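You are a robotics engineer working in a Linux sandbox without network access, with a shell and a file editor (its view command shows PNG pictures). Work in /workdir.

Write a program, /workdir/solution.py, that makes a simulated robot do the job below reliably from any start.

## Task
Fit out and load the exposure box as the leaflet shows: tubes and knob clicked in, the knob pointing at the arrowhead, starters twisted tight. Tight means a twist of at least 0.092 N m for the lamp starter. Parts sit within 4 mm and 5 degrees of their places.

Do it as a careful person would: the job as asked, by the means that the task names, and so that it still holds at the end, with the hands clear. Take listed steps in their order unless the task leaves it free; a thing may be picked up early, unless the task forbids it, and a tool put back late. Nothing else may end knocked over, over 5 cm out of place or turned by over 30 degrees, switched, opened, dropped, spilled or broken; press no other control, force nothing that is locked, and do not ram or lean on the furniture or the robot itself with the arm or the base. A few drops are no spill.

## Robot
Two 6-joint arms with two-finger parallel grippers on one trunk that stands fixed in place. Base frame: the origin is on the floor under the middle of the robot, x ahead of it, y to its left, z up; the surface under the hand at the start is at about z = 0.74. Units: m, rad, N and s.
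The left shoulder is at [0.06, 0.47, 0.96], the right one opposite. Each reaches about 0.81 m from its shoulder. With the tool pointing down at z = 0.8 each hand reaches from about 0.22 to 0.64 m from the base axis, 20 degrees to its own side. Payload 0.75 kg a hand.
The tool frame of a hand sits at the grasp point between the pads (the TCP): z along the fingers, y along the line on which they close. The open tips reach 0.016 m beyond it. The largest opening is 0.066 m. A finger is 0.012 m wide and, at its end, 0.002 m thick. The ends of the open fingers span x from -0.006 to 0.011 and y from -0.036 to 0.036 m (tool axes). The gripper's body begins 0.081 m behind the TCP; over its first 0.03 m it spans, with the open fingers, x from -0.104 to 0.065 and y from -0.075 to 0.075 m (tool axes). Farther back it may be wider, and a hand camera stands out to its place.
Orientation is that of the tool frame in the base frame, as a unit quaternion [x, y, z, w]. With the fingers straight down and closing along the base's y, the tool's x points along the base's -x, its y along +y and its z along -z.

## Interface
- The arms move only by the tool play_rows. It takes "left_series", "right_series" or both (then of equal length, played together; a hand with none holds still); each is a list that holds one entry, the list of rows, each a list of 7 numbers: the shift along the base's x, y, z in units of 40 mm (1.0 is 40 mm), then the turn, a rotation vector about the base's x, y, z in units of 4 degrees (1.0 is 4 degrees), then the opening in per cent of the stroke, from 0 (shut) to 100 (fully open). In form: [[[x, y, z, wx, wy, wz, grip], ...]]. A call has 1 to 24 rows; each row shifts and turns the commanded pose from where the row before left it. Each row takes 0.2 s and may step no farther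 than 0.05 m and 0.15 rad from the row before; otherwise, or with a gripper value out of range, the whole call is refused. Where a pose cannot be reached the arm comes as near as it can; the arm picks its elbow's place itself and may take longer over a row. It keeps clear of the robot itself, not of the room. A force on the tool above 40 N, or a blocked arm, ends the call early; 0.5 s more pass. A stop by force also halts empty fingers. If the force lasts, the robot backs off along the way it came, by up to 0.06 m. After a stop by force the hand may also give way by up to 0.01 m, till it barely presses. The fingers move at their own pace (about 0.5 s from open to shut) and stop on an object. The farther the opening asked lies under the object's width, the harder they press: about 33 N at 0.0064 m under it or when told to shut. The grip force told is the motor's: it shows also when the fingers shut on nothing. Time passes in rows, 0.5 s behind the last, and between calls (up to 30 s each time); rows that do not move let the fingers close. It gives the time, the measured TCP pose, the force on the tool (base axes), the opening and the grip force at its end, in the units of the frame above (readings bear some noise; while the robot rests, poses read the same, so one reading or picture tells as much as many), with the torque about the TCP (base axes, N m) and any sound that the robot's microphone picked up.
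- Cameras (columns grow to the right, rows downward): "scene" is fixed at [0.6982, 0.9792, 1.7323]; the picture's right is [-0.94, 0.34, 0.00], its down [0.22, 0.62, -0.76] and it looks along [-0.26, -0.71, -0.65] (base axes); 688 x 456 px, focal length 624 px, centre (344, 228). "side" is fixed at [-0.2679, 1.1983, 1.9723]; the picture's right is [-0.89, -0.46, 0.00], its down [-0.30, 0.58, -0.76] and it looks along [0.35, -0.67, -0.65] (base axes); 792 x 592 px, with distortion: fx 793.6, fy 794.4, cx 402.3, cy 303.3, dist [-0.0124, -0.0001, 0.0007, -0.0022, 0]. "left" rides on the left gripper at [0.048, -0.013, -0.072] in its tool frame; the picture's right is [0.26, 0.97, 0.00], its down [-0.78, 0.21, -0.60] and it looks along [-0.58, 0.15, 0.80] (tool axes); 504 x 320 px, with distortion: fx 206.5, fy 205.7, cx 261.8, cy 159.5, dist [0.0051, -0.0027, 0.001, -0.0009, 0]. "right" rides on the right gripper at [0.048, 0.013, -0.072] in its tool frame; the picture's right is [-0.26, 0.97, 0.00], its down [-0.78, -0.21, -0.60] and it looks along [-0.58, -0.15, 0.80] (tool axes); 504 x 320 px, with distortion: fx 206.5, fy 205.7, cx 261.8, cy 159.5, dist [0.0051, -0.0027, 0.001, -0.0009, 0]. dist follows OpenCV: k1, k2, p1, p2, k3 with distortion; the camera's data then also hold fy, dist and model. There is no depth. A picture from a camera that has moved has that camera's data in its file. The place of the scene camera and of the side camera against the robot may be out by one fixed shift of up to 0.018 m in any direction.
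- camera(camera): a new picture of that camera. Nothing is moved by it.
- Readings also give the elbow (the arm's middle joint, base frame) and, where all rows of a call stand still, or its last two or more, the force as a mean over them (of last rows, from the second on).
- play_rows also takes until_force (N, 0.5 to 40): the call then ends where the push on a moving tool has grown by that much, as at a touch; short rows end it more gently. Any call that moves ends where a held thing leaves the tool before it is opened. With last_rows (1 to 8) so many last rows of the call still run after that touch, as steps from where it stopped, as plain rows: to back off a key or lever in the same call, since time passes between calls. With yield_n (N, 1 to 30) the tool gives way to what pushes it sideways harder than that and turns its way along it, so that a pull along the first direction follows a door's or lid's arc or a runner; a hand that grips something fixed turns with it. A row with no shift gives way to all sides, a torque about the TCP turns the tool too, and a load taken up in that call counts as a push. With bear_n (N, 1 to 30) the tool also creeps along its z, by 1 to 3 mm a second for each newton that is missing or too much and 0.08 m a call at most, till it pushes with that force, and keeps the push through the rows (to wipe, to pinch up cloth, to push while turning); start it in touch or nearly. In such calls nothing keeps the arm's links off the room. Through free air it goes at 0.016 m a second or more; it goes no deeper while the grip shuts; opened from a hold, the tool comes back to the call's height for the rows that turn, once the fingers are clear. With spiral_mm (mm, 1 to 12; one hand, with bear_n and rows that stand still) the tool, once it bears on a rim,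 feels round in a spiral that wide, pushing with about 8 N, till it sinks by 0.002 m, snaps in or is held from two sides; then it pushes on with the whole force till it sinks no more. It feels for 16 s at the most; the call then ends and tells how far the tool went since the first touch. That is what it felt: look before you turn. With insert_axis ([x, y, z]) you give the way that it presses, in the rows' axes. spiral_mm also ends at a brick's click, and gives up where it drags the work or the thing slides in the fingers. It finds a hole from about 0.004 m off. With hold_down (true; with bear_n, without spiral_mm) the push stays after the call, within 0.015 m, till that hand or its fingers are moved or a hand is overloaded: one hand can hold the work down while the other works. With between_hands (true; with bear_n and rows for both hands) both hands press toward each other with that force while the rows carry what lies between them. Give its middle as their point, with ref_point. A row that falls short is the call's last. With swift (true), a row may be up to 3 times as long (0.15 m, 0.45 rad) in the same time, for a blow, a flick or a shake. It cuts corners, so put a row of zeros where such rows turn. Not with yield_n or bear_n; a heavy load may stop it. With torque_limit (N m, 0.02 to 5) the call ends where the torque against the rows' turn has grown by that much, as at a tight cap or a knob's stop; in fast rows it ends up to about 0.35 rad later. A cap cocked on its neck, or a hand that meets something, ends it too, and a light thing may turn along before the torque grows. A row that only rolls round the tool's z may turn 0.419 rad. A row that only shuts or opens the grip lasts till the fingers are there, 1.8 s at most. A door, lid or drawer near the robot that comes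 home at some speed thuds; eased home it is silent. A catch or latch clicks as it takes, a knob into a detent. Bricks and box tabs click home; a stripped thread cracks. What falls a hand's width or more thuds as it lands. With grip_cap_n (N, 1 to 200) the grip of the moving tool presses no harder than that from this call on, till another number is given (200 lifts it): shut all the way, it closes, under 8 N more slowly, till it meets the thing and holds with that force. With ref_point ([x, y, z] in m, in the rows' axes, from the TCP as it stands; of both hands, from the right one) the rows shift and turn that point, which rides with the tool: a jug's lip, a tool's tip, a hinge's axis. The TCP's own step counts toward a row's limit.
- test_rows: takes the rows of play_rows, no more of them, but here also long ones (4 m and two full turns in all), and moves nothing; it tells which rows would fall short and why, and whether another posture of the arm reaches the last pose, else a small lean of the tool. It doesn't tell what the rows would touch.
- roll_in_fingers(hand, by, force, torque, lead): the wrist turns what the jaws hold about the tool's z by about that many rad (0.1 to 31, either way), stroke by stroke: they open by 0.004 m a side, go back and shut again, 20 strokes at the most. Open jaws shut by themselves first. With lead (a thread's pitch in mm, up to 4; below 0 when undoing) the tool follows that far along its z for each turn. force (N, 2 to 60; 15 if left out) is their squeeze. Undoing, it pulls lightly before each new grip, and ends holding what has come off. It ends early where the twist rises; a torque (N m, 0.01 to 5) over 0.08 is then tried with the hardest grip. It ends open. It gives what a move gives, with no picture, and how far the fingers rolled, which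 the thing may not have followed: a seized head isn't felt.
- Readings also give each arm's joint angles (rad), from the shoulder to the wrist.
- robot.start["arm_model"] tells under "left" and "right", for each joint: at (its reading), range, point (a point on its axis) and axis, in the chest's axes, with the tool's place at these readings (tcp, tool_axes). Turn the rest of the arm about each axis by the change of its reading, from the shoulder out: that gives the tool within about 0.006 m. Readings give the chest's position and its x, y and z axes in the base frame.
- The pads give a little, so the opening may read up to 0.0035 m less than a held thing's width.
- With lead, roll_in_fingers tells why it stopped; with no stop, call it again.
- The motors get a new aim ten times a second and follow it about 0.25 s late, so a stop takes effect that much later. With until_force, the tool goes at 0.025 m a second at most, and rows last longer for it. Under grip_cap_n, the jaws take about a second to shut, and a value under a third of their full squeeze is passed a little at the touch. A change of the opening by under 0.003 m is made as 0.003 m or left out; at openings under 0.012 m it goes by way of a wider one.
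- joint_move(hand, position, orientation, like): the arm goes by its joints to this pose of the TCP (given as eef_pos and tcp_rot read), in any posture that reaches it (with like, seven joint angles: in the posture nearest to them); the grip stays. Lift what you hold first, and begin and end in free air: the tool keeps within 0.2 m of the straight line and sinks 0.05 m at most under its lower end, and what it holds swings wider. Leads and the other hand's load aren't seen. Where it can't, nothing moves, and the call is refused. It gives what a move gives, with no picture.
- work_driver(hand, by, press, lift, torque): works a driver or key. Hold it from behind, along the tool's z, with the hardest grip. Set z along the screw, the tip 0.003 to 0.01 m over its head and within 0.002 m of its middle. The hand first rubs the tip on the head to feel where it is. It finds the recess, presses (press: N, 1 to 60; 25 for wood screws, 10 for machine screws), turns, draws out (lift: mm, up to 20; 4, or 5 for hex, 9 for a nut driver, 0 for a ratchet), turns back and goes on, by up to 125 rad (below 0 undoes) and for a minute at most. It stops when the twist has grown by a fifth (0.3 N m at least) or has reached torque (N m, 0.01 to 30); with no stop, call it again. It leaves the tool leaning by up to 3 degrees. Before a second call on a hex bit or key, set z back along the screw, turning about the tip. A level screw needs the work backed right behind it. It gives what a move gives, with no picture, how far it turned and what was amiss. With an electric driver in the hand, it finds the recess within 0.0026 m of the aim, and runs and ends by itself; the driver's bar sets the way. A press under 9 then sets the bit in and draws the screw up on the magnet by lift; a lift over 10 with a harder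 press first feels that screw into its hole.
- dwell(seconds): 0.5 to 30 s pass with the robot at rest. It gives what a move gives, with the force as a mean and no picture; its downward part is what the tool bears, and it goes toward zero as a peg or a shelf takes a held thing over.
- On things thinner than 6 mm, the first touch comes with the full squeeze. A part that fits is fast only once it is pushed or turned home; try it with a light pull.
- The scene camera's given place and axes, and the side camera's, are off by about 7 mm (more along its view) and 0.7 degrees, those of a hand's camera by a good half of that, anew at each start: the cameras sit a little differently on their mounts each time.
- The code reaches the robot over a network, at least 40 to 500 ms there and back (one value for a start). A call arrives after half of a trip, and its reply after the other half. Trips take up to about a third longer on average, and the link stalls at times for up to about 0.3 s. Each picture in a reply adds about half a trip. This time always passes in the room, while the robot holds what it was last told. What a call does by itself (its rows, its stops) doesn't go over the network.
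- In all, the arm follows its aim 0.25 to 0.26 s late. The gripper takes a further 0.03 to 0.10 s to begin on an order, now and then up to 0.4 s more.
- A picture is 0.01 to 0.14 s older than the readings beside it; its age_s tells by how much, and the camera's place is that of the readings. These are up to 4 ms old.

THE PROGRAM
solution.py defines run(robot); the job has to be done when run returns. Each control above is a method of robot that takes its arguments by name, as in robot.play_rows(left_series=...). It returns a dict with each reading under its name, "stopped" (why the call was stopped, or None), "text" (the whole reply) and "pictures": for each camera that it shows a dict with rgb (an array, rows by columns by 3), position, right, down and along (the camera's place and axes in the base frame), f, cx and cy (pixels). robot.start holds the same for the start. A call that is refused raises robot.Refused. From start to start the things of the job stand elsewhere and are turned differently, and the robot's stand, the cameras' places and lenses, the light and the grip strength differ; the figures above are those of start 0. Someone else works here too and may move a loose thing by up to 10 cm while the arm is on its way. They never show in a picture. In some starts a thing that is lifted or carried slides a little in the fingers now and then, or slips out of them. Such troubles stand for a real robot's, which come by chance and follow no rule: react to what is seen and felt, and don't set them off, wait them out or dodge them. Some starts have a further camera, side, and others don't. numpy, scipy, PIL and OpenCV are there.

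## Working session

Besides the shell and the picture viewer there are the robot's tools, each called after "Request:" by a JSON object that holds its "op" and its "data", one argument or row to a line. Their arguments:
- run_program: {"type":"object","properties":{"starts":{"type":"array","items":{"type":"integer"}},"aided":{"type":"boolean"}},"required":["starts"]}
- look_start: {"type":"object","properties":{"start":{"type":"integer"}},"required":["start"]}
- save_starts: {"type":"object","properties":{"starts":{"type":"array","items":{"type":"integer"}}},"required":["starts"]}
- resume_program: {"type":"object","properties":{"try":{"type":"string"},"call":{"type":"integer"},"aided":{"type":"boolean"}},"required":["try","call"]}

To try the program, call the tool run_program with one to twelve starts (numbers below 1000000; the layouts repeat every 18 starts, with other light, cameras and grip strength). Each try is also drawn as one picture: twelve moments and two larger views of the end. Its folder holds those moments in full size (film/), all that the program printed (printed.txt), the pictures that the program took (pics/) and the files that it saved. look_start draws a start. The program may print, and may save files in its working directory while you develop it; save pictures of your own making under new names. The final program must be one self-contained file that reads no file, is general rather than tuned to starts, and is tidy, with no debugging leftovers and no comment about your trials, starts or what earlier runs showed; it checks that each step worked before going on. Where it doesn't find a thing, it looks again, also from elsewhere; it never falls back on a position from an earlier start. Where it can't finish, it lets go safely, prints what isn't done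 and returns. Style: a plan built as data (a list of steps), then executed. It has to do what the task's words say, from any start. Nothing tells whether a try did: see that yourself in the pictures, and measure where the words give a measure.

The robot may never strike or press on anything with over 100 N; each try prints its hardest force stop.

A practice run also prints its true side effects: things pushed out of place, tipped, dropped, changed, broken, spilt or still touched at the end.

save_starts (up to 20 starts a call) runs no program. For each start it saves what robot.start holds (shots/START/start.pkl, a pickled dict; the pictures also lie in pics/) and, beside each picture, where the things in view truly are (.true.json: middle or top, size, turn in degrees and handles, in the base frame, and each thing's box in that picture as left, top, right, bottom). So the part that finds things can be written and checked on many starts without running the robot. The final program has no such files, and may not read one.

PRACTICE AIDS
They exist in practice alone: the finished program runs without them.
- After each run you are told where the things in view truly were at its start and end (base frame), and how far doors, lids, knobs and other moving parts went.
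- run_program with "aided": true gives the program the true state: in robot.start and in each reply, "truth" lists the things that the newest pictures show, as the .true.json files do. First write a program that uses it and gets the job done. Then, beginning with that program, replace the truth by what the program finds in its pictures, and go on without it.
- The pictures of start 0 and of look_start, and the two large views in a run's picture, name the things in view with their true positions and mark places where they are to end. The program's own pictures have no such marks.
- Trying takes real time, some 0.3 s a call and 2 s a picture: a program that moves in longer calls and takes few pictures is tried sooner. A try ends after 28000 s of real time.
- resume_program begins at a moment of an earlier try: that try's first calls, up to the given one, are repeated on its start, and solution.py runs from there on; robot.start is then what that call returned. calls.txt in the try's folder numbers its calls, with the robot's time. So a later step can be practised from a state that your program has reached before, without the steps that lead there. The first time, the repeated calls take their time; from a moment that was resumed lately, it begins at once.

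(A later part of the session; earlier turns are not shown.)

```bash
cd /workdir; cat src/10_*.py src/20_*.py
```

```text
"""Fits out and loads the exposure box.

Lengths are in mm and angles in rad. Poses are 4x4 matrices in the room frame, which has the axes of the
robot's base and its origin at the height of the table top.
"""
from dataclasses import dataclass, field
from functools import cached_property
from itertools import product

import cv2
import numpy as np
from scipy.optimize import least_squares
from scipy.spatial.transform import Rotation

# ---------------------------------------------------------------------------------------------------------------
# Geometry and kinematics
# ---------------------------------------------------------------------------------------------------------------

DEG = np.pi / 180
X, Y, Z = range(3)
UP = np.array([0.0, 0.0, 1.0])
TABLE_HEIGHT = 740.0

UPPER_ARM, FOREARM, WRIST_TO_TCP, ELBOW_SET = 305.94, 300.0, 199.7, np.arctan2(60, 300)
JOINT_LOW = np.array([-2.9, -1.7, 0.40, -2.9, 0.2, -2.95])
JOINT_HIGH = np.array([2.9, 1.2, 2.95, 2.9, 2.1, 2.95])


def shift(x=0.0, y=0.0, z=0.0):
    """Translation; like turn, it gives a stack of poses for array arguments."""
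    offset = np.stack(np.broadcast_arrays(x, y, z), -1)
    pose = np.tile(np.eye(4), offset.shape[:-1] + (1, 1))
    pose[..., :3, 3] = offset
    return pose


def turn(axis, angle):
    angle = np.asarray(angle, float)
    i, j = (axis + 1) % 3, (axis + 2) % 3
    pose = np.tile(np.eye(4), angle.shape + (1, 1))
    pose[..., i, i] = pose[..., j, j] = np.cos(angle)
    pose[..., j, i], pose[..., i, j] = np.sin(angle), -np.sin(angle)
    return pose


def inverse(pose):
    return np.linalg.inv(pose)


def place(pose):
    return pose[..., :3, 3]


def transform(pose, points):
    return np.asarray(points, float) @ np.swapaxes(pose[..., :3, :3], -1, -2) + place(pose)[..., None, :]


def from_vector(vector):
    """Pose from a shift and a rotation vector."""
    pose = shift(*vector[:3])
    pose[:3, :3] = Rotation.from_rotvec(vector[3:]).as_matrix()
    return pose


def to_vector(pose):
    return np.concatenate([place(pose), Rotation.from_matrix(pose[..., :3, :3]).as_rotvec()], -1)


def difference(goal, pose):
    """Shift and rotation vector, in the room's axes, that take pose to goal."""
    vector = to_vector(goal @ inverse(pose))
    vector[..., :3] = place(goal) - place(pose)
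    return vector


def displaced(pose, vector):
    """The reverse of difference."""
    return shift(*place(pose)) @ from_vector(vector) @ shift(*-place(pose)) @ pose


def norm(vector):
    return np.linalg.norm(vector, axis=-1)


def unit(vector):
    return vector / np.maximum(norm(vector), 1e-9)[..., None]


def angle_between(a, b):
    return np.arccos(np.clip((unit(a) * unit(b)).sum(-1), -1, 1))


def circle(count):
    return np.arange(count) * 2 * np.pi / count


def combine(first, second):
    """Every product of a pose of the first stack with one of the second."""
    return (first.reshape(-1, 1, 4, 4) @ second.reshape(1, -1, 4, 4)).reshape(-1, 4, 4)


def forward(joints):
    """Pose of the tool in the shoulder's frame."""
    q = np.moveaxis(joints, -1, 0)
    return (turn(Z, q[0]) @ turn(Y, q[1] + ELBOW_SET) @ shift(z=UPPER_ARM) @ turn(Y, q[2] - ELBOW_SET)
            @ shift(z=FOREARM) @ turn(Z, q[3]) @ turn(Y, q[4]) @ turn(Z, q[5]) @ shift(z=WRIST_TO_TCP))


def backward(pose):
    """Joints for a tool pose in the shoulder's frame; beyond reach they come out with the elbow straight."""
    wrist = place(pose) - WRIST_TO_TCP * pose[..., :3, Z]
    span = np.minimum(norm(wrist), UPPER_ARM + FOREARM)
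    yaw = np.arctan2(wrist[..., Y], wrist[..., X])
    pitch = np.arctan2(norm(wrist[..., :2]), wrist[..., Z])
    skew = UPPER_ARM ** 2 - FOREARM ** 2
    upper = pitch - np.arccos(np.clip((span ** 2 + skew) / (2 * UPPER_ARM * span), -1, 1)) - ELBOW_SET
    fore = pitch + np.arccos(np.clip((span ** 2 - skew) / (2 * FOREARM * span), -1, 1))
    rest = turn(Y, -fore) @ turn(Z, -yaw) @ pose
    return np.stack([yaw, upper, fore - upper, np.arctan2(rest[..., Y, Z], rest[..., X, Z]),
                     np.arccos(np.clip(rest[..., Z, Z], -1, 1)), np.arctan2(rest[..., Z, Y], -rest[..., Z, X])], -1)


def joint_margin(joints):
    return np.minimum(joints - JOINT_LOW, JOINT_HIGH - joints).min(-1)


def jacobian(joints):
    return difference(forward(joints + 1e-6 * np.eye(6)), forward(joints)).T / 1e-6


DOWN = turn(Y, np.pi)
# ---------------------------------------------------------------------------------------------------------------
# Models of the things
# ---------------------------------------------------------------------------------------------------------------


class Shape:
    """Coloured blocks (xs, ys, zs, colour) and rods along z (x, y, radius, zs, colour)."""

    def __init__(self, blocks=(), rods=(), step=3.0):
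        spans = np.sort(np.array([block[:3] for block in blocks], float).reshape(-1, 3, 2))
        self.low, self.high = spans[..., 0], spans[..., 1]
        self.rods = np.array([(x, y, r, *zs) for x, y, r, zs, _ in rods], float).reshape(-1, 5)
        self.colours = np.array([solid[-1] for solid in (*blocks, *rods)] + ['none'])
        self.step = step
        points, tangents = [], []
        for span, axis, i, j in product(spans, range(3), (0, 1), (0, 1)):
            run = self.spread(*span[axis])
            edge = np.tile(np.roll([0, span[(axis + 1) % 3, i], span[(axis + 2) % 3, j]], axis), (len(run), 1))
            edge[:, axis] = run
            points.append(edge)
            tangents.append(np.tile(np.eye(3)[axis], (len(run), 1)))
        for x, y, radius, bottom, top in self.rods:
            angles = circle(int(9 * radius / step) + 4)
            for z in (bottom, top) if top - bottom > 1 else (top,):
                points.append(np.c_[x + radius * np.cos(angles), y + radius * np.sin(angles), z + 0 * angles])
                tangents.append(np.c_[-np.sin(angles), np.cos(angles), 0 * angles])
        self.points, self.tangents = np.vstack(points), np.vstack(tangents)
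        self.corners = np.array(list(product(*zip(self.points.min(0), self.points.max(0)))))
        self.middle = self.corners.mean(0)
        self.radius = norm(self.points - self.middle).max()

    def spread(self, low, high):
        count = int((high - low) / self.step + 0.5)
        return low + (np.arange(count) + 0.5) * (high - low) / max(count, 1)

    def edges(self, eye):
        """Points and tangents along all edges, with the rods' outlines as seen from the eye."""
        points, tangents = [self.points], [self.tangents]
        for (x, y, radius, bottom, top), side in product(self.rods, (-1, 1)):
            away = eye[:2] - (x, y)
            angle = np.arctan2(away[Y], away[X]) + side * np.arccos(radius / max(radius, norm(away)))
            run = np.outer(self.spread(bottom, top), UP)
            points.append(run + (x + radius * np.cos(angle), y + radius * np.sin(angle), 0))
            tangents.append(0 * run + UP)
        return np.vstack(points), np.vstack(tangents)

    def cast(self, eye, rays):
        """Depth, colour and face of the first surface on each ray."""
        rays = np.where(np.abs(rays) < 1e-9, 1e-9, rays)
        a, b = (self.low - eye) / rays[:, None], (self.high - eye) / rays[:, None]
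        entries = np.minimum(a, b)
        enter, leave, faces = [entries.max(2)], [np.maximum(a, b).min(2)], [entries.argmax(2)]
        away, square = eye[:2] - self.rods[:, :2], (rays[:, :2] ** 2).sum(1)[:, None]
        closest = -(rays[:, :2] @ away.T) / square
        chord = np.sqrt(np.maximum(closest ** 2 - ((away ** 2).sum(1) - self.rods[:, 2] ** 2) / square, 0))
        a, b = (self.rods[:, 3] - eye[Z]) / rays[:, 2:], (self.rods[:, 4] - eye[Z]) / rays[:, 2:]
        enter = np.hstack(enter + [np.maximum(closest - chord, np.minimum(a, b))])
        leave = np.hstack(leave + [np.minimum(closest + chord, np.maximum(a, b))])
        faces = np.hstack(faces + [np.where(np.minimum(a, b) > closest - chord, Z, 3)])
        depths = np.where((enter < leave) & (enter > 0), enter, 1e6)
        rows, first = np.arange(len(rays)), depths.argmin(1)
        missed = depths[rows, first] == 1e6
        return depths[rows, first], self.colours[np.where(missed, -1, first)], np.where(missed, -1, faces[rows, first])

    def distance(self, points):
        """Signed distance of the points from the surface."""
        points = points[:, None]
        blocks = np.maximum(self.low - points, points - self.high)
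        rods = np.stack([norm(points[..., :2] - self.rods[:, :2]) - self.rods[:, 2],
                         np.maximum(self.rods[:, 3] - points[..., Z], points[..., Z] - self.rods[:, 4])], -1)
        return np.hstack([norm(np.maximum(out, 0)) + np.minimum(out.max(2), 0) for out in (blocks, rods)]).min(1)


def mirrored(xs, ys, zs, colour, axis, about=0.0):
    spans = [xs, ys, zs]
    spans[axis] = [2 * about - value for value in spans[axis]]
    return [(xs, ys, zs, colour), (*spans, colour)]


def frame_bars(half_x, half_y, bar, zs, colour):
    return (mirrored((half_x - bar, half_x), (-half_y, half_y), zs, colour, X)
            + mirrored((bar - half_x, half_x - bar), (half_y - bar, half_y), zs, colour, Y))


WELL_Y, FLOOR_Z, PANEL_Z, LEDGE_Z, RIM_Z = 49.0, 8.8, 34.5, 46.0, 51.4
CLIP_XS, SOCKET_XS, SOCKET_Y, SHAFT = (-42.0, 0.0, 42.0), (-35.0, 10.0, 55.0), -93.0, (-58.0, -134.0)
PANE_Z, PIN_Y = 5.0, 42.0


def box_shape():
    """The origin is under the middle of the box; the panel is at its -y end and the arrowhead points along x."""
    half = [((-68, 68), (143, 159), (0, LEDGE_Z), 'teal'), ((-84, 84), (154, 159), (LEDGE_Z, RIM_Z), 'teal')]
    half += mirrored((79, 84), (89, 154), (LEDGE_Z, RIM_Z), 'teal', X)
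    for x in CLIP_XS:
        half += [((x - 11.3, x + 11.3), (117.8, 126.4), (FLOOR_Z, 30.7), 'white'),
                 ((x - 9, x + 9), (107, 117), (FLOOR_Z, 13), 'white')]
        half += mirrored((x + 8.5, x + 10.3), (107, 117), (FLOOR_Z, 22.4), 'white', X, x)
    blocks = [((-84, 84), (-159, -61), (0, PANEL_Z), 'teal'), ((-68, 68), (-45, 143), (0, FLOOR_Z), 'steel')]
    blocks += mirrored((68, 84), (-61, 159), (0, LEDGE_Z), 'teal', X)
    blocks += [block for solid in half for block in mirrored(*solid, Y, WELL_Y)]
    rods = [(*SHAFT, 3, (PANEL_Z, PANEL_Z + 10), 'steel')]
    for x in SOCKET_XS:
        rods += [(x, SOCKET_Y, 14.5, (PANEL_Z, PANEL_Z + 0.5), 'white'),
                 (x, SOCKET_Y, 10.8, (PANEL_Z, PANEL_Z + 0.51), 'teal')]
    return Shape(blocks, rods, step=4.0)


SHAPES = {
    'box': box_shape(),
    'leaflet': Shape([((-1, 0), (-210, 210), (0, 328), 'paper')], step=12.0),
    'stand': Shape([((-300, 170), (-750, 750), (0, 78), 'dark')],
                   [(60, y, 75, (80, 260), 'dark') for y in (-470, 470)], step=50.0),
    'tube': Shape(rods=[(0, 0, 8, (-68, -58), 'steel'), (0, 0, 8, (-58, 58), 'lilac'), (0, 0, 8, (58, 68), 'steel')],
                  step=2.0),
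    'starter': Shape(rods=[(0, 0, 10.5, (-17.5, 6), 'plastic'), (0, 0, 10.5, (6, 12), 'green'),
                           (0, 0, 10.5, (12, 17.5), 'plastic')], step=1.5),
    'knob': Shape([((0.5, 14), (-1.6, 1.6), (16, 16.8), 'plastic')],
                  [(0, 0, 15, (0, 15), 'black'), (0, 0, 14, (15, 16), 'black')], step=1.5),
    'glass': Shape(frame_bars(78, 104, 10, (0, 18), 'metal') + [((-68, 68), (-94, 94), (0, PANE_Z), 'pane')],
                   [(12, 0, 11, (PANE_Z, PANE_Z + 0.1), 'dark')]),
    'screen': Shape(frame_bars(63.5, 89.5, 18, (0, 28), 'wood') + [((-45.5, 45.5), (-71.5, 71.5), (0, 3), 'pink')]),
    'pad': Shape([((-43, 43), (-69, 69), (0, 11), 'dark'), ((-43, 43), (-69, 69), (11, 23), 'ply'),
                  ((-24.5, 24.5), (-7, 7), (23, 50), 'brown')],
                 [(0, y, 3.5, (23, 50), 'steel') for y in (-PIN_Y, PIN_Y)]),
    'weight': Shape(rods=[(0, 0, 22, (0, 20), 'red'), (0, 0, 4.5, (19.6, 20.01), 'hole')], step=2.0),
}


@dataclass(eq=False)
class Thing:
    kind: str
    pose: np.ndarray
    fitted: bool = False
    doubt: float = np.inf

    @property
    def shape(self):
        return SHAPES[self.kind]

    @property
    def middle(self):
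        return transform(self.pose, [self.shape.middle])[0]


# Outline of the +y finger in the tool frame, with y counted from its pad.
FINGER_TIP = np.array([[8.3, 0.4, 17.2], [-1.5, 0.0, 15.4]])
FINGER_WAIST = np.array([[15.6, 17.6, -20.0], [-14.3, 3.5, -20.0]])
FINGER_ROOT = np.array([[20.0, 27.0, -45.0], [20.0, 6.0, -50.0], [-26.0, 6.5, -55.0], [-26.0, 27.0, -55.0]])
KNUCKLE = np.array([[26 + 7.5 * np.cos(a), y, -55 + 7.5 * np.sin(a)] for a in circle(12) for y in (6, 24)]
                   + [[x, y, -64] for x in (-30, 28) for y in (6, 24)])


def on_finger(points, gap, side):
    return (points + (0, gap / 2, 0)) * (1, side, 1)


def hand_spheres(gap):
    """Centres and radii of spheres that stand for the hand, in the tool frame."""
    finger = np.array([(x, y, z) for z in (16, 10, 3, -5, -14, -24, -36, -50)
                       for x in np.linspace(0.36 * z - 7.5, 11.7 - 0.2 * z, 3) for y in (0, 9.2 - 0.43 * z)])
    fingers = [(*point, 0) for side in (-1, 1) for point in on_finger(finger, gap, side)]
    body = [(x, y, -96, 20) for x in np.linspace(-89, 50, 7) for y in np.linspace(-60, 60, 6)]
    camera_and_rails = [(x, side * y, z, r) for x, y, z, r in ((55, 13, -78, 27), (0, 62, -72, 15)) for side in (-1, 1)]
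    spheres = np.array(fingers + body + camera_and_rails + [(0, 0, -145, 50), (0, 0, -200, 50)], float)
    return spheres[:, :3], spheres[:, 3]
```

```bash
cd /workdir; cat src/30_*.py src/40_*.py
```

```text
# ---------------------------------------------------------------------------------------------------------------
# Vision
# ---------------------------------------------------------------------------------------------------------------

# Mean and spread of log(red / green), log(blue / green) and log(green).
HUES = {
    'teal': ((-0.37, 0.08, 4.35), (0.13, 0.07, 0.65)),
    'table': ((0.17, -0.22, 4.75), (0.055, 0.06, 0.5)),
    'white': ((0.01, -0.055, 5.25), (0.06, 0.055, 0.35)),
    'grey': ((-0.02, -0.06, 4.65), (0.08, 0.07, 0.3)),
    'olive': ((0.01, -0.165, 4.65), (0.035, 0.035, 0.3)),
    'dark': ((0.0, -0.05, 3.7), (0.1, 0.09, 0.4)),
    'wood': ((0.2, -0.43, 4.9), (0.07, 0.1, 0.6)),
    'brown': ((0.43, -0.42, 4.5), (0.09, 0.14, 0.6)),
    'red': ((1.0, -0.16, 4.2), (0.24, 0.09, 0.7)),
    'pink': ((0.66, 0.31, 4.5), (0.19, 0.11, 0.7)),
    'lilac': ((0.04, 0.19, 5.1), (0.06, 0.07, 0.6)),
    'green': ((-0.6, -0.38, 4.7), (0.27, 0.16, 0.7)),
}
BLENDS = {
    'metal': {'white': 1, 'grey': 1},
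    'steel': {'metal': 1, 'olive': 1},
    'paper': {'steel': 1},
    'plastic': {'steel': 1},
    'pane': {'olive': 1, 'grey': 0.4, 'lilac': 0.5},
    'black': {'dark': 1, 'grey': 1, 'olive': 0.5},
    'hole': {'red': 1, 'dark': 1, 'steel': 1},
    'ply': {'wood': 1, 'table': 0.5},
}


def sample(image, pixels):
    grid = np.asarray(pixels, np.float32)
    if grid.ndim == 2:
        return sample(image, grid[:, None])[:, 0]
    return cv2.remap(image, grid[..., 0], grid[..., 1], cv2.INTER_LINEAR, borderMode=cv2.BORDER_CONSTANT)


class View:
    """An undistorted picture, the pose of its camera and a mask of what the hand leaves free."""

    def __init__(self, picture, pose, cast=np.zeros(3)):
        self.pose, self.cast, self.joints = pose, cast, None
        self.focal = np.array([picture['f'], picture.get('fy', picture['f'])])
        self.centre = np.array([picture['cx'], picture['cy']])
        self.size = np.array(picture['rgb'].shape[1::-1])
        matrix = np.array([[self.focal[0], 0, self.centre[0]], [0, self.focal[1], self.centre[1]], [0, 0, 1]])
        maps = cv2.initUndistortRectifyMap(matrix, np.array(picture.get('dist', np.zeros(5)), float), None, matrix,
                                           tuple(self.size), cv2.CV_32FC1)
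        self.rgb = cv2.remap(picture['rgb'].astype(np.float32), *maps, cv2.INTER_CUBIC, None, cv2.BORDER_REPLICATE)
        self.smooth = cv2.GaussianBlur(self.rgb, (0, 0), 0.6) / 210
        self.free = np.zeros(self.rgb.shape[:2], np.float32)
        self.free[2:-2, 2:-2] = 1
        self.blends = {}

    @cached_property
    def features(self):
        red, green, blue = cv2.split(np.log(np.maximum(cv2.GaussianBlur(self.rgb, (0, 0), 0.8), 0) + 4))
        return red - green, blue - green, green

    def table_cast(self):
        """How far the table's hue is off in this picture."""
        offsets = np.stack(self.features, -1)[::4, ::4].reshape(-1, 3) - HUES['table'][0]
        table = (np.abs(offsets) < (0.12, 0.12, 0.6)).all(1)
        return np.median(offsets[table], 0) * (1, 1, 0) if table.mean() > 0.15 else None

    @cached_property
    def hues(self):
        features = [feature - float(offset) for feature, offset in zip(self.features, self.cast)]
        odds = {name: np.exp(-0.5 * sum(((f - m) / s) ** 2 for f, m, s in zip(features, *hue)))
                for name, hue in HUES.items()}
        total = sum(odds.values()) + 0.005
        return {name: value / total for name, value in odds.items()}

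    def colour(self, name):
        """For each pixel, the chance that it has this colour."""
        if name in BLENDS and name not in self.blends:
            self.blends[name] = sum(share * self.colour(part) for part, share in BLENDS[name].items())
        return self.blends[name] if name in BLENDS else self.hues[name]

    def pixels(self, local):
        return local[..., :2] / np.maximum(local[..., 2:], 1.0) * self.focal + self.centre

    def project(self, points):
        return self.pixels(transform(inverse(self.pose), points))

    def rays(self, pixels):
        return np.c_[(pixels - self.centre) / self.focal, np.ones(len(pixels))]

    def on_level(self, pixels, height):
        """Where the pixels' rays meet a level plane."""
        rays = self.rays(pixels) @ self.pose[:3, :3].T
        return place(self.pose) + rays * ((height - self.pose[Z, 3]) / np.minimum(rays[:, 2:], -1e-3))

    def cover(self, local, margin=3):
        """Masks the convex hull of points in the camera's frame."""
        hull = cv2.convexHull(np.clip(self.pixels(local), -4000, 4000).astype(np.int32))
        cv2.fillConvexPoly(self.free, hull, 0)
        cv2.polylines(self.free, [hull], True, 0, 2 * margin)

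    def hidden(self, local, others):
        """Which of these points in the camera's frame lie behind one of the other things."""
        hidden = np.zeros(len(local), bool)
        for other in others:
            to_other = inverse(other.pose) @ self.pose
            middle, towards = transform(inverse(to_other), [other.shape.middle])[0], unit(local)
            near = np.flatnonzero(norm(np.cross(towards, middle)) < other.shape.radius)
            if len(near):
                depths = other.shape.cast(place(to_other), towards[near] @ to_other[:3, :3].T)[0]
                hidden[near] |= depths < norm(local[near]) - 2
        return hidden


def visible_edges(view, shape, pose, others):
    """The shape's edge points that show in the picture, their normals there and the colours on both sides."""
    to_camera = inverse(view.pose) @ pose
    eye = place(inverse(to_camera))
    points, tangents = shape.edges(eye)
    local = transform(to_camera, points)
    keep = (local[:, Z] > 15) & (sample(view.free, view.pixels(local)) > 0.9)
    keep[keep] = ~view.hidden(local[keep], others)
    points, local, pixels = points[keep], local[keep], view.pixels(local[keep])
    normals = unit(view.pixels(local + 0.1 * tangents[keep] @ to_camera[:3, :3].T) - pixels) @ [[0, 1], [-1, 0]]
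    (depth_a, colour_a, face_a), (depth_b, colour_b, face_b) = (
        shape.cast(eye, view.rays(pixels + side * normals) @ to_camera[:3, :3]) for side in (-0.15, 0.15))
    keep = ((np.abs(np.minimum(depth_a, depth_b) - local[:, Z]) < 2.5)
            & ((colour_a != colour_b) | (face_a != face_b) | (np.abs(depth_a - depth_b) > 3)))
    return points[keep], pixels[keep], normals[keep], colour_a[keep], colour_b[keep]


def nearest_edges(view, pixels, normals, before, after, reach):
    """Seeks along each normal for a step between the two colours; gives its pixel and a weight."""
    steps = np.arange(-reach - 2, reach + 2.1, 0.5)
    lines = pixels[:, None] + steps[:, None] * normals[:, None]
    profile = sum(sample(view.smooth, lines + side * normals[:, None, ::-1] * (1, -1)) for side in (-1, 0, 1)) / 3
    slope, steps = norm(profile[:, 5:-3] - profile[:, 3:-5]), steps[4:-4]
    free = sample(view.free, lines)
    trust = free[:, :-8] * free[:, 8:]
    for name in {*before, *after} - {'none'}:
        chance = sample(view.colour(name), lines)
        ahead, behind = chance[:, :-8], chance[:, 8:]
        for own, other, here, there in (before, after, ahead, behind), (after, before, behind, ahead):
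            trust[own == name] *= 0.1 + here[own == name]
            outline = (own == name) & (other == 'none')
            trust[outline] *= 1.1 - there[outline]
    peak = (slope >= np.roll(slope, 1, 1)) & (slope >= np.roll(slope, -1, 1))
    peak[:, [0, -1]] = False
    merit = peak * np.minimum(slope, 0.1) ** 0.7 * trust * np.exp(-(steps / reach) ** 2)
    rows, best = np.arange(len(pixels)), np.clip(merit.argmax(1), 1, len(steps) - 2)
    left, top, right = (slope[rows, best + k] for k in (-1, 0, 1))
    offset = steps[best] + np.clip(0.25 * (left - right) / np.minimum(left - 2 * top + right, -1e-6), -0.5, 0.5)
    weight = np.minimum(top / 0.04, 1) * np.minimum(trust[rows, best], 1) * peak[rows, best]
    return pixels + offset[:, None] * normals, weight * ((before != after) | (reach < 5))


def edge_slopes(view, points, normals, frame):
    """How many pixels each edge point moves along its normal as its thing shifts and turns in the frame."""
    local, to_frame = transform(inverse(view.pose), points), inverse(frame)
    pull = normals * view.focal / local[:, 2:]
    pull = np.c_[pull, -(pull * local[:, :2]).sum(1) / local[:, Z]] @ (to_frame @ view.pose)[:3, :3].T
    return np.c_[pull, np.cross(transform(to_frame, points), pull)]


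def adjust(view, points, goals, normals, weights, pose, prior, reach):
    """Moves a pose so that its points fall on the edges. The prior is (pose, frame, spread in that frame)."""
    expected, frame, spread = prior
    to_frame, stiffness = inverse(frame), np.diag(1 / np.asarray(spread, float) ** 2)
    for stage in range(5):
        placed = transform(pose, points)
        misses, slopes = ((goals - view.project(placed)) * normals).sum(1), edge_slopes(view, placed, normals, frame)
        scale = max(0.6, reach / (3 + stage))
        weighted = slopes.T * weights / (1 + (misses / scale) ** 2) ** 2 / (2 * scale) ** 2
        drift = to_vector(to_frame @ pose @ inverse(expected) @ frame)
        step = np.linalg.solve(weighted @ slopes + stiffness, weighted @ misses - stiffness @ drift)
        pose = frame @ from_vector(step) @ to_frame @ pose
    return pose, np.abs(misses)


def fit(view, shape, pose, spread, frame=None, others=(), reaches=(8, 5, 3, 2.5)):
    """Fits the shape's edges to the picture; gives the pose and the share of its visible edges that were met."""
    prior = pose, shift(*transform(pose, [shape.middle])[0]) if frame is None else frame, spread
    for reach in reaches:
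        points, pixels, normals, before, after = visible_edges(view, shape, pose, others)
        if len(points) < 15:
            return prior[0], 0.0
        goals, weights = nearest_edges(view, pixels, normals, before, after, reach)
        pose, misses = adjust(view, points, goals, normals, weights, pose, prior, reach)
    return pose, (weights * (misses < 1)).mean()


def agreement(view, shape, pose, offsets=np.zeros((1, 3)), others=(), grid=24):
    """How well the picture has the shape's colours (-1 to 1, 0 where unseen), for each offset of the pose.

    Also gives the share of the shape that is in sight.
    """
    to_camera = inverse(view.pose) @ pose
    local = transform(to_camera, shape.points[::3])
    outline = np.clip(view.pixels(local), -0.5 * view.size, 1.5 * view.size)
    low, high = outline.min(0), outline.max(0)
    border = 0.12 * (high - low) + 2
    pixels = np.stack(np.meshgrid(*np.linspace(low - border, high + border, grid).T), -1).reshape(-1, 2)
    rays = view.rays(pixels)
    depths, colours, _ = shape.cast(place(inverse(to_camera)), rays @ to_camera[:3, :3])
    hit = colours != 'none'
    if hit.sum() < 8:
        return np.zeros(len(offsets)), 0.0
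    fringe = cv2.dilate(hit.reshape(grid, grid).astype(np.uint8), np.ones((3, 3))).ravel() > hit
    points = rays * np.where(hit, depths, np.median(depths[hit]))[:, None]
    used = hit | fringe
    points, colours = points[used], colours[used]
    moved = view.pixels(points + (offsets @ view.pose[:3, :3])[:, None])
    seen = sample(view.free, moved) * ~view.hidden(points, others)
    names, counts = np.unique(colours[colours != 'none'], return_counts=True)
    outside, total = colours == 'none', 0
    stray = np.zeros(seen[:, outside].shape)
    for name, count in zip(names, counts):
        chance = sample(view.colour(name), moved)
        total = total + ((2 * chance - 1) * seen)[:, colours == name].mean(1) * count ** 0.5
        stray = np.maximum(stray, chance[:, outside] * (count > 0.25 * counts.max()))
    around = ((1 - 2 * stray) * seen[:, outside]).sum(1) / max(outside.sum(), 1)
    return 0.7 * total / (counts ** 0.5).sum() + 0.3 * around, seen[len(offsets) // 2, ~outside].mean()


def best_match(view, shape, poses, reach, count=7, others=()):
    """Slides each pose over its level within the reach; gives the best agreement and its pose."""
    offsets = np.array([(x, y, 0) for x, y in product(np.linspace(-reach, reach, count), repeat=2)])
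    scores = np.array([agreement(view, shape, pose, offsets, others)[0] for pose in poses])
    which, where = np.unravel_index(scores.argmax(), scores.shape)
    return scores.max(), shift(*offsets[where]) @ poses[which]


def blobs(view, colour, height, areas, mask=1):
    """Middles of the patches of a colour whose area on that level lies in a range."""
    patches = cv2.morphologyEx((view.colour(colour) * view.free * mask > 0.5).astype(np.uint8), cv2.MORPH_CLOSE,
                               np.ones((3, 3)))
    count, labels, stats, _ = cv2.connectedComponentsWithStats(patches)
    found = []
    for label in np.flatnonzero(stats[1:, cv2.CC_STAT_AREA] >= 8) + 1:
        pixels = np.argwhere(labels == label)[:, ::-1].astype(float)
        points = view.on_level(pixels, height)
        depths = (points - place(view.pose)) @ view.pose[:3, Z]
        area = depths ** 3 / view.focal.prod() / abs(view.pose[Z, 3] - height)
        if areas[0] < area.sum() < areas[1] and depths.min() < 700:
            found.append(area @ points / area.sum())
    return found


def fit_fingers(view, gap, prior):
    """Fits the fingers' edges; gives the tool's pose in the frame that the view's pose is in."""
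    lines = [(FINGER_TIP[0], FINGER_WAIST[0], np.linspace(0.06, 0.8, 14), -1),
             (FINGER_TIP[1], FINGER_WAIST[1], np.linspace(0.08, 0.95, 14), 1),
             (FINGER_TIP[0], FINGER_TIP[1], np.linspace(0.3, 0.7, 3), 1)]
    points, ahead = (np.vstack([on_finger(start + np.outer(run + lead * sense * side, end - start), gap, side)
                                for side in (-1, 1) for start, end, run, sense in lines]) for lead in (0, 0.01))
    pose, grey = prior[0], view.smooth.mean(2)
    for reach in (20, 12, 6, 3, 2):
        pixels = view.project(transform(pose, points))
        normals = unit(view.project(transform(pose, ahead)) - pixels) @ [[0, 1], [-1, 0]]
        steps = np.arange(-reach - 1, reach + 1.1, 0.25)
        profile = np.log(sample(grey, pixels[:, None] + steps[:, None] * normals[:, None]) + 0.1)
        slope = (profile[:, 4:] - profile[:, :-4]) * (profile[:, :-4] < np.log(0.55))
        best = slope.argmax(1)
        weights = np.clip(slope.max(1) / 0.1, 0, 1) * (best > 0) * (best < slope.shape[1] - 1)
        goals = pixels + steps[2:-2][best, None] * normals
        pose, misses = adjust(view, points, goals, normals, 4 * weights, pose, prior, reach)
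    return pose, (weights * (misses < 0.8)).mean()
# ---------------------------------------------------------------------------------------------------------------
# One arm with its hand and camera
# ---------------------------------------------------------------------------------------------------------------

FULL_GAP = 66.0
ENCODER_STEP = 0.00153
STIFFNESS = np.array([155, 280, 320, 40, 125, 15]) * 1000.0
FRICTION = np.array([2.5, 8, 4, 3, 4.5, 3]) / 1000
NO_PUSH = np.zeros(3)


class Failure(Exception):
    """The job can't go on."""


class Setback(Failure):
    """A step went wrong in a way that another attempt may mend."""


class Arm:
    """Moves the true tool frame, making up for the joints' zero errors and friction."""

    def __init__(self, robot, side):
        self.robot, self.side = robot, side
        self.outward = 1 if side == 'left' else -1
        self.mirror = np.array([-1, 1, 1, -1, 1, -1]) if side == 'left' else np.ones(6)
        shoulder = np.add(robot.start['chest position'], robot.start['arm_model'][side]['point'][1])
        self.told_base = self.base = shift(*(1000 * shoulder - TABLE_HEIGHT * UP))
        self.zero, self.sightings, self.snaps = np.zeros(6), [], 0
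        self.held = self.grasp = self.origin = None
        self.read(robot.start)
        self.aim, self.opening = self.joints, self.gap
        picture = robot.start['pictures'][side]
        camera = shift(*(1000 * np.array(picture['position']) - TABLE_HEIGHT * UP))
        camera[:3, :3] = Rotation.from_matrix(np.c_[picture['right'], picture['down'], picture['along']]).as_matrix()
        self.told_mount = self.mount = inverse(self.pose()) @ camera
        self.mounts, self.casts = [], []

    def read(self, reply):
        self.joints = np.delete(reply[f'{self.side}_joint angles'], 2) * self.mirror
        self.gap = 1000 * reply[f'{self.side}_finger_gap']
        self.force = np.array(reply[f'{self.side}_contact_force'])
        self.torque = np.array(reply[f'{self.side}_wrist_torque'])
        self.snaps += any('snap' in line for line in reply.get('text', '').split('\n') if line.startswith('heard'))
        return reply

    def pose(self, joints=None):
        return self.base @ forward((self.joints if joints is None else joints) + self.zero)

    def solve(self, pose):
        return backward(inverse(self.base) @ pose) - self.zero

    def command(self, aims, **options):
        """Plays rows through the given joint commands."""
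        rows, last = [], self.aim
        for aim in aims:
            step = difference(forward(aim), forward(last))
            count = int(max(norm(step[:3]) / 44, norm(step[3:]) / 0.135)) + 1
            poses = forward(np.linspace(last, aim, count + 1))
            steps = difference(poses[1:], poses[:-1]) / np.repeat([40, 4 * DEG], 3)
            rows += [[*step.tolist(), 100 * min(self.opening / FULL_GAP, 1)] for step in steps]
            last = aim
        self.aim = last
        for first in range(0, len(rows), 24):
            reply = self.read(self.robot.play_rows(**{f'{self.side}_series': [rows[first:first + 24]]}, **options))
            if reply['stopped'] or 'out of reach' in reply['text']:
                self.aim = self.joints
                break
        return reply

    def leads(self, joints, ways, push):
        """How far the commands must lead joints that move these ways (1, 0, -1) while the tool pushes."""
        slopes = jacobian(joints + self.zero)
        sag = 17 * (slopes[Z] - 130 * np.cross(slopes[3:].T, self.pose(joints)[:3, Z])[:, Z]) / STIFFNESS
        load = push @ slopes[:3] / STIFFNESS
        ways = np.where(np.abs(load) > FRICTION, np.sign(load), ways)
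        return sag + load + ways * (FRICTION + 0.37 * np.abs(sag + load))

    def drive(self, path, push=NO_PUSH, touching=False, **options):
        """Leads the joints along a path, a row for each entry. In free air it learns where the command stands."""
        last, ways, aims = self.joints, np.zeros(6), []
        for share, joints in zip(np.arange(1, len(path) + 1) / len(path), path):
            moving = np.abs(joints - last) > 0.65 * ENCODER_STEP
            ways, last = np.where(moving, np.sign(joints - last), ways), np.where(moving, joints, last)
            aims.append(last + self.leads(last, ways, share * push))
        reply = self.command(aims + aims[-1:], **options)
        if not (touching or push.any() or reply['stopped']):
            self.aim = self.aim + 0.7 * np.clip(self.joints - last, -0.03, 0.03)
        return reply

    def glide(self, pose, pace=12.0, **options):
        """Moves the tool in a straight line, by pace mm a row."""
        start = self.pose()
        change = difference(pose, start)
        count = int(max(norm(change[:3]) / pace, norm(change[3:]) / 0.1)) + 1
        poses = np.array([displaced(start, change * share) for share in np.arange(1, count + 1) / count])
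        return self.drive(self.solve(poses), **options)

    def nudge(self, step, point, free, **options):
        """Shifts a point of the tool's frame by a short step, with the given joints alone."""
        slopes = jacobian(self.joints + self.zero)
        slopes[:3] += np.cross(slopes[3:].T, self.pose()[:3, :3] @ point).T
        weights = np.array([1, 1, 1, 25, 25, 100])
        change = np.zeros(6)
        change[free] = np.linalg.lstsq((weights[:, None] * slopes)[:, free], weights * step, rcond=0.02)[0]
        return self.drive([self.joints + change], **options)

    def settle(self, pose, point=np.zeros(3), tolerance=0.8):
        """Brings a point of the tool's frame right above or below its place in the pose; gives what is left."""
        for attempt in range(7):
            error = difference(pose @ shift(*point), self.pose() @ shift(*point))
            if norm(error[:3]) > 3.5 or norm(error[3:]) > 0.03:
                self.glide(pose)
            elif norm(error[[0, 1, 5]] * (1, 1, 70)) > tolerance:
                self.nudge(error, point, [3, 4, 5])
            else:
                break
        return norm(difference(pose @ shift(*point), self.pose() @ shift(*point))[:2])

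    def grip(self, opening, **options):
        self.opening = opening
        return self.command([self.aim], **options)

    def view(self):
        picture = self.robot.camera(camera=self.side)['pictures'][self.side]
        view = View(picture, self.pose() @ self.mount)
        view.joints = self.joints
        if len(self.casts) < 9 and (cast := view.table_cast()) is not None:
            self.casts.append(cast)
        if self.casts:
            view.cast = np.median(self.casts, 0)
        if len(self.mounts) < 7 and self.gap > 35 and not self.held:
            self.measure_mount(view)
        to_camera = inverse(self.mount)
        for side, part in product((-1, 1), (np.vstack([FINGER_TIP, FINGER_WAIST, FINGER_ROOT]), KNUCKLE)):
            view.cover(transform(to_camera, on_finger(part, self.gap, side)))
        return view

    def measure_mount(self, view):
        """Finds how the camera sits on the hand from where the fingers show."""
        view.pose = self.told_mount
        tool, share = fit_fingers(view, self.gap, (np.eye(4), self.told_mount, (4, 4, 4, 0.01, 0.01, 0.01)))
        if share > 0.7:
            self.mounts.append(difference(inverse(tool) @ self.told_mount, self.told_mount))
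            self.mount = displaced(self.told_mount, np.median(self.mounts, 0))
        view.pose = self.pose() @ self.mount
```

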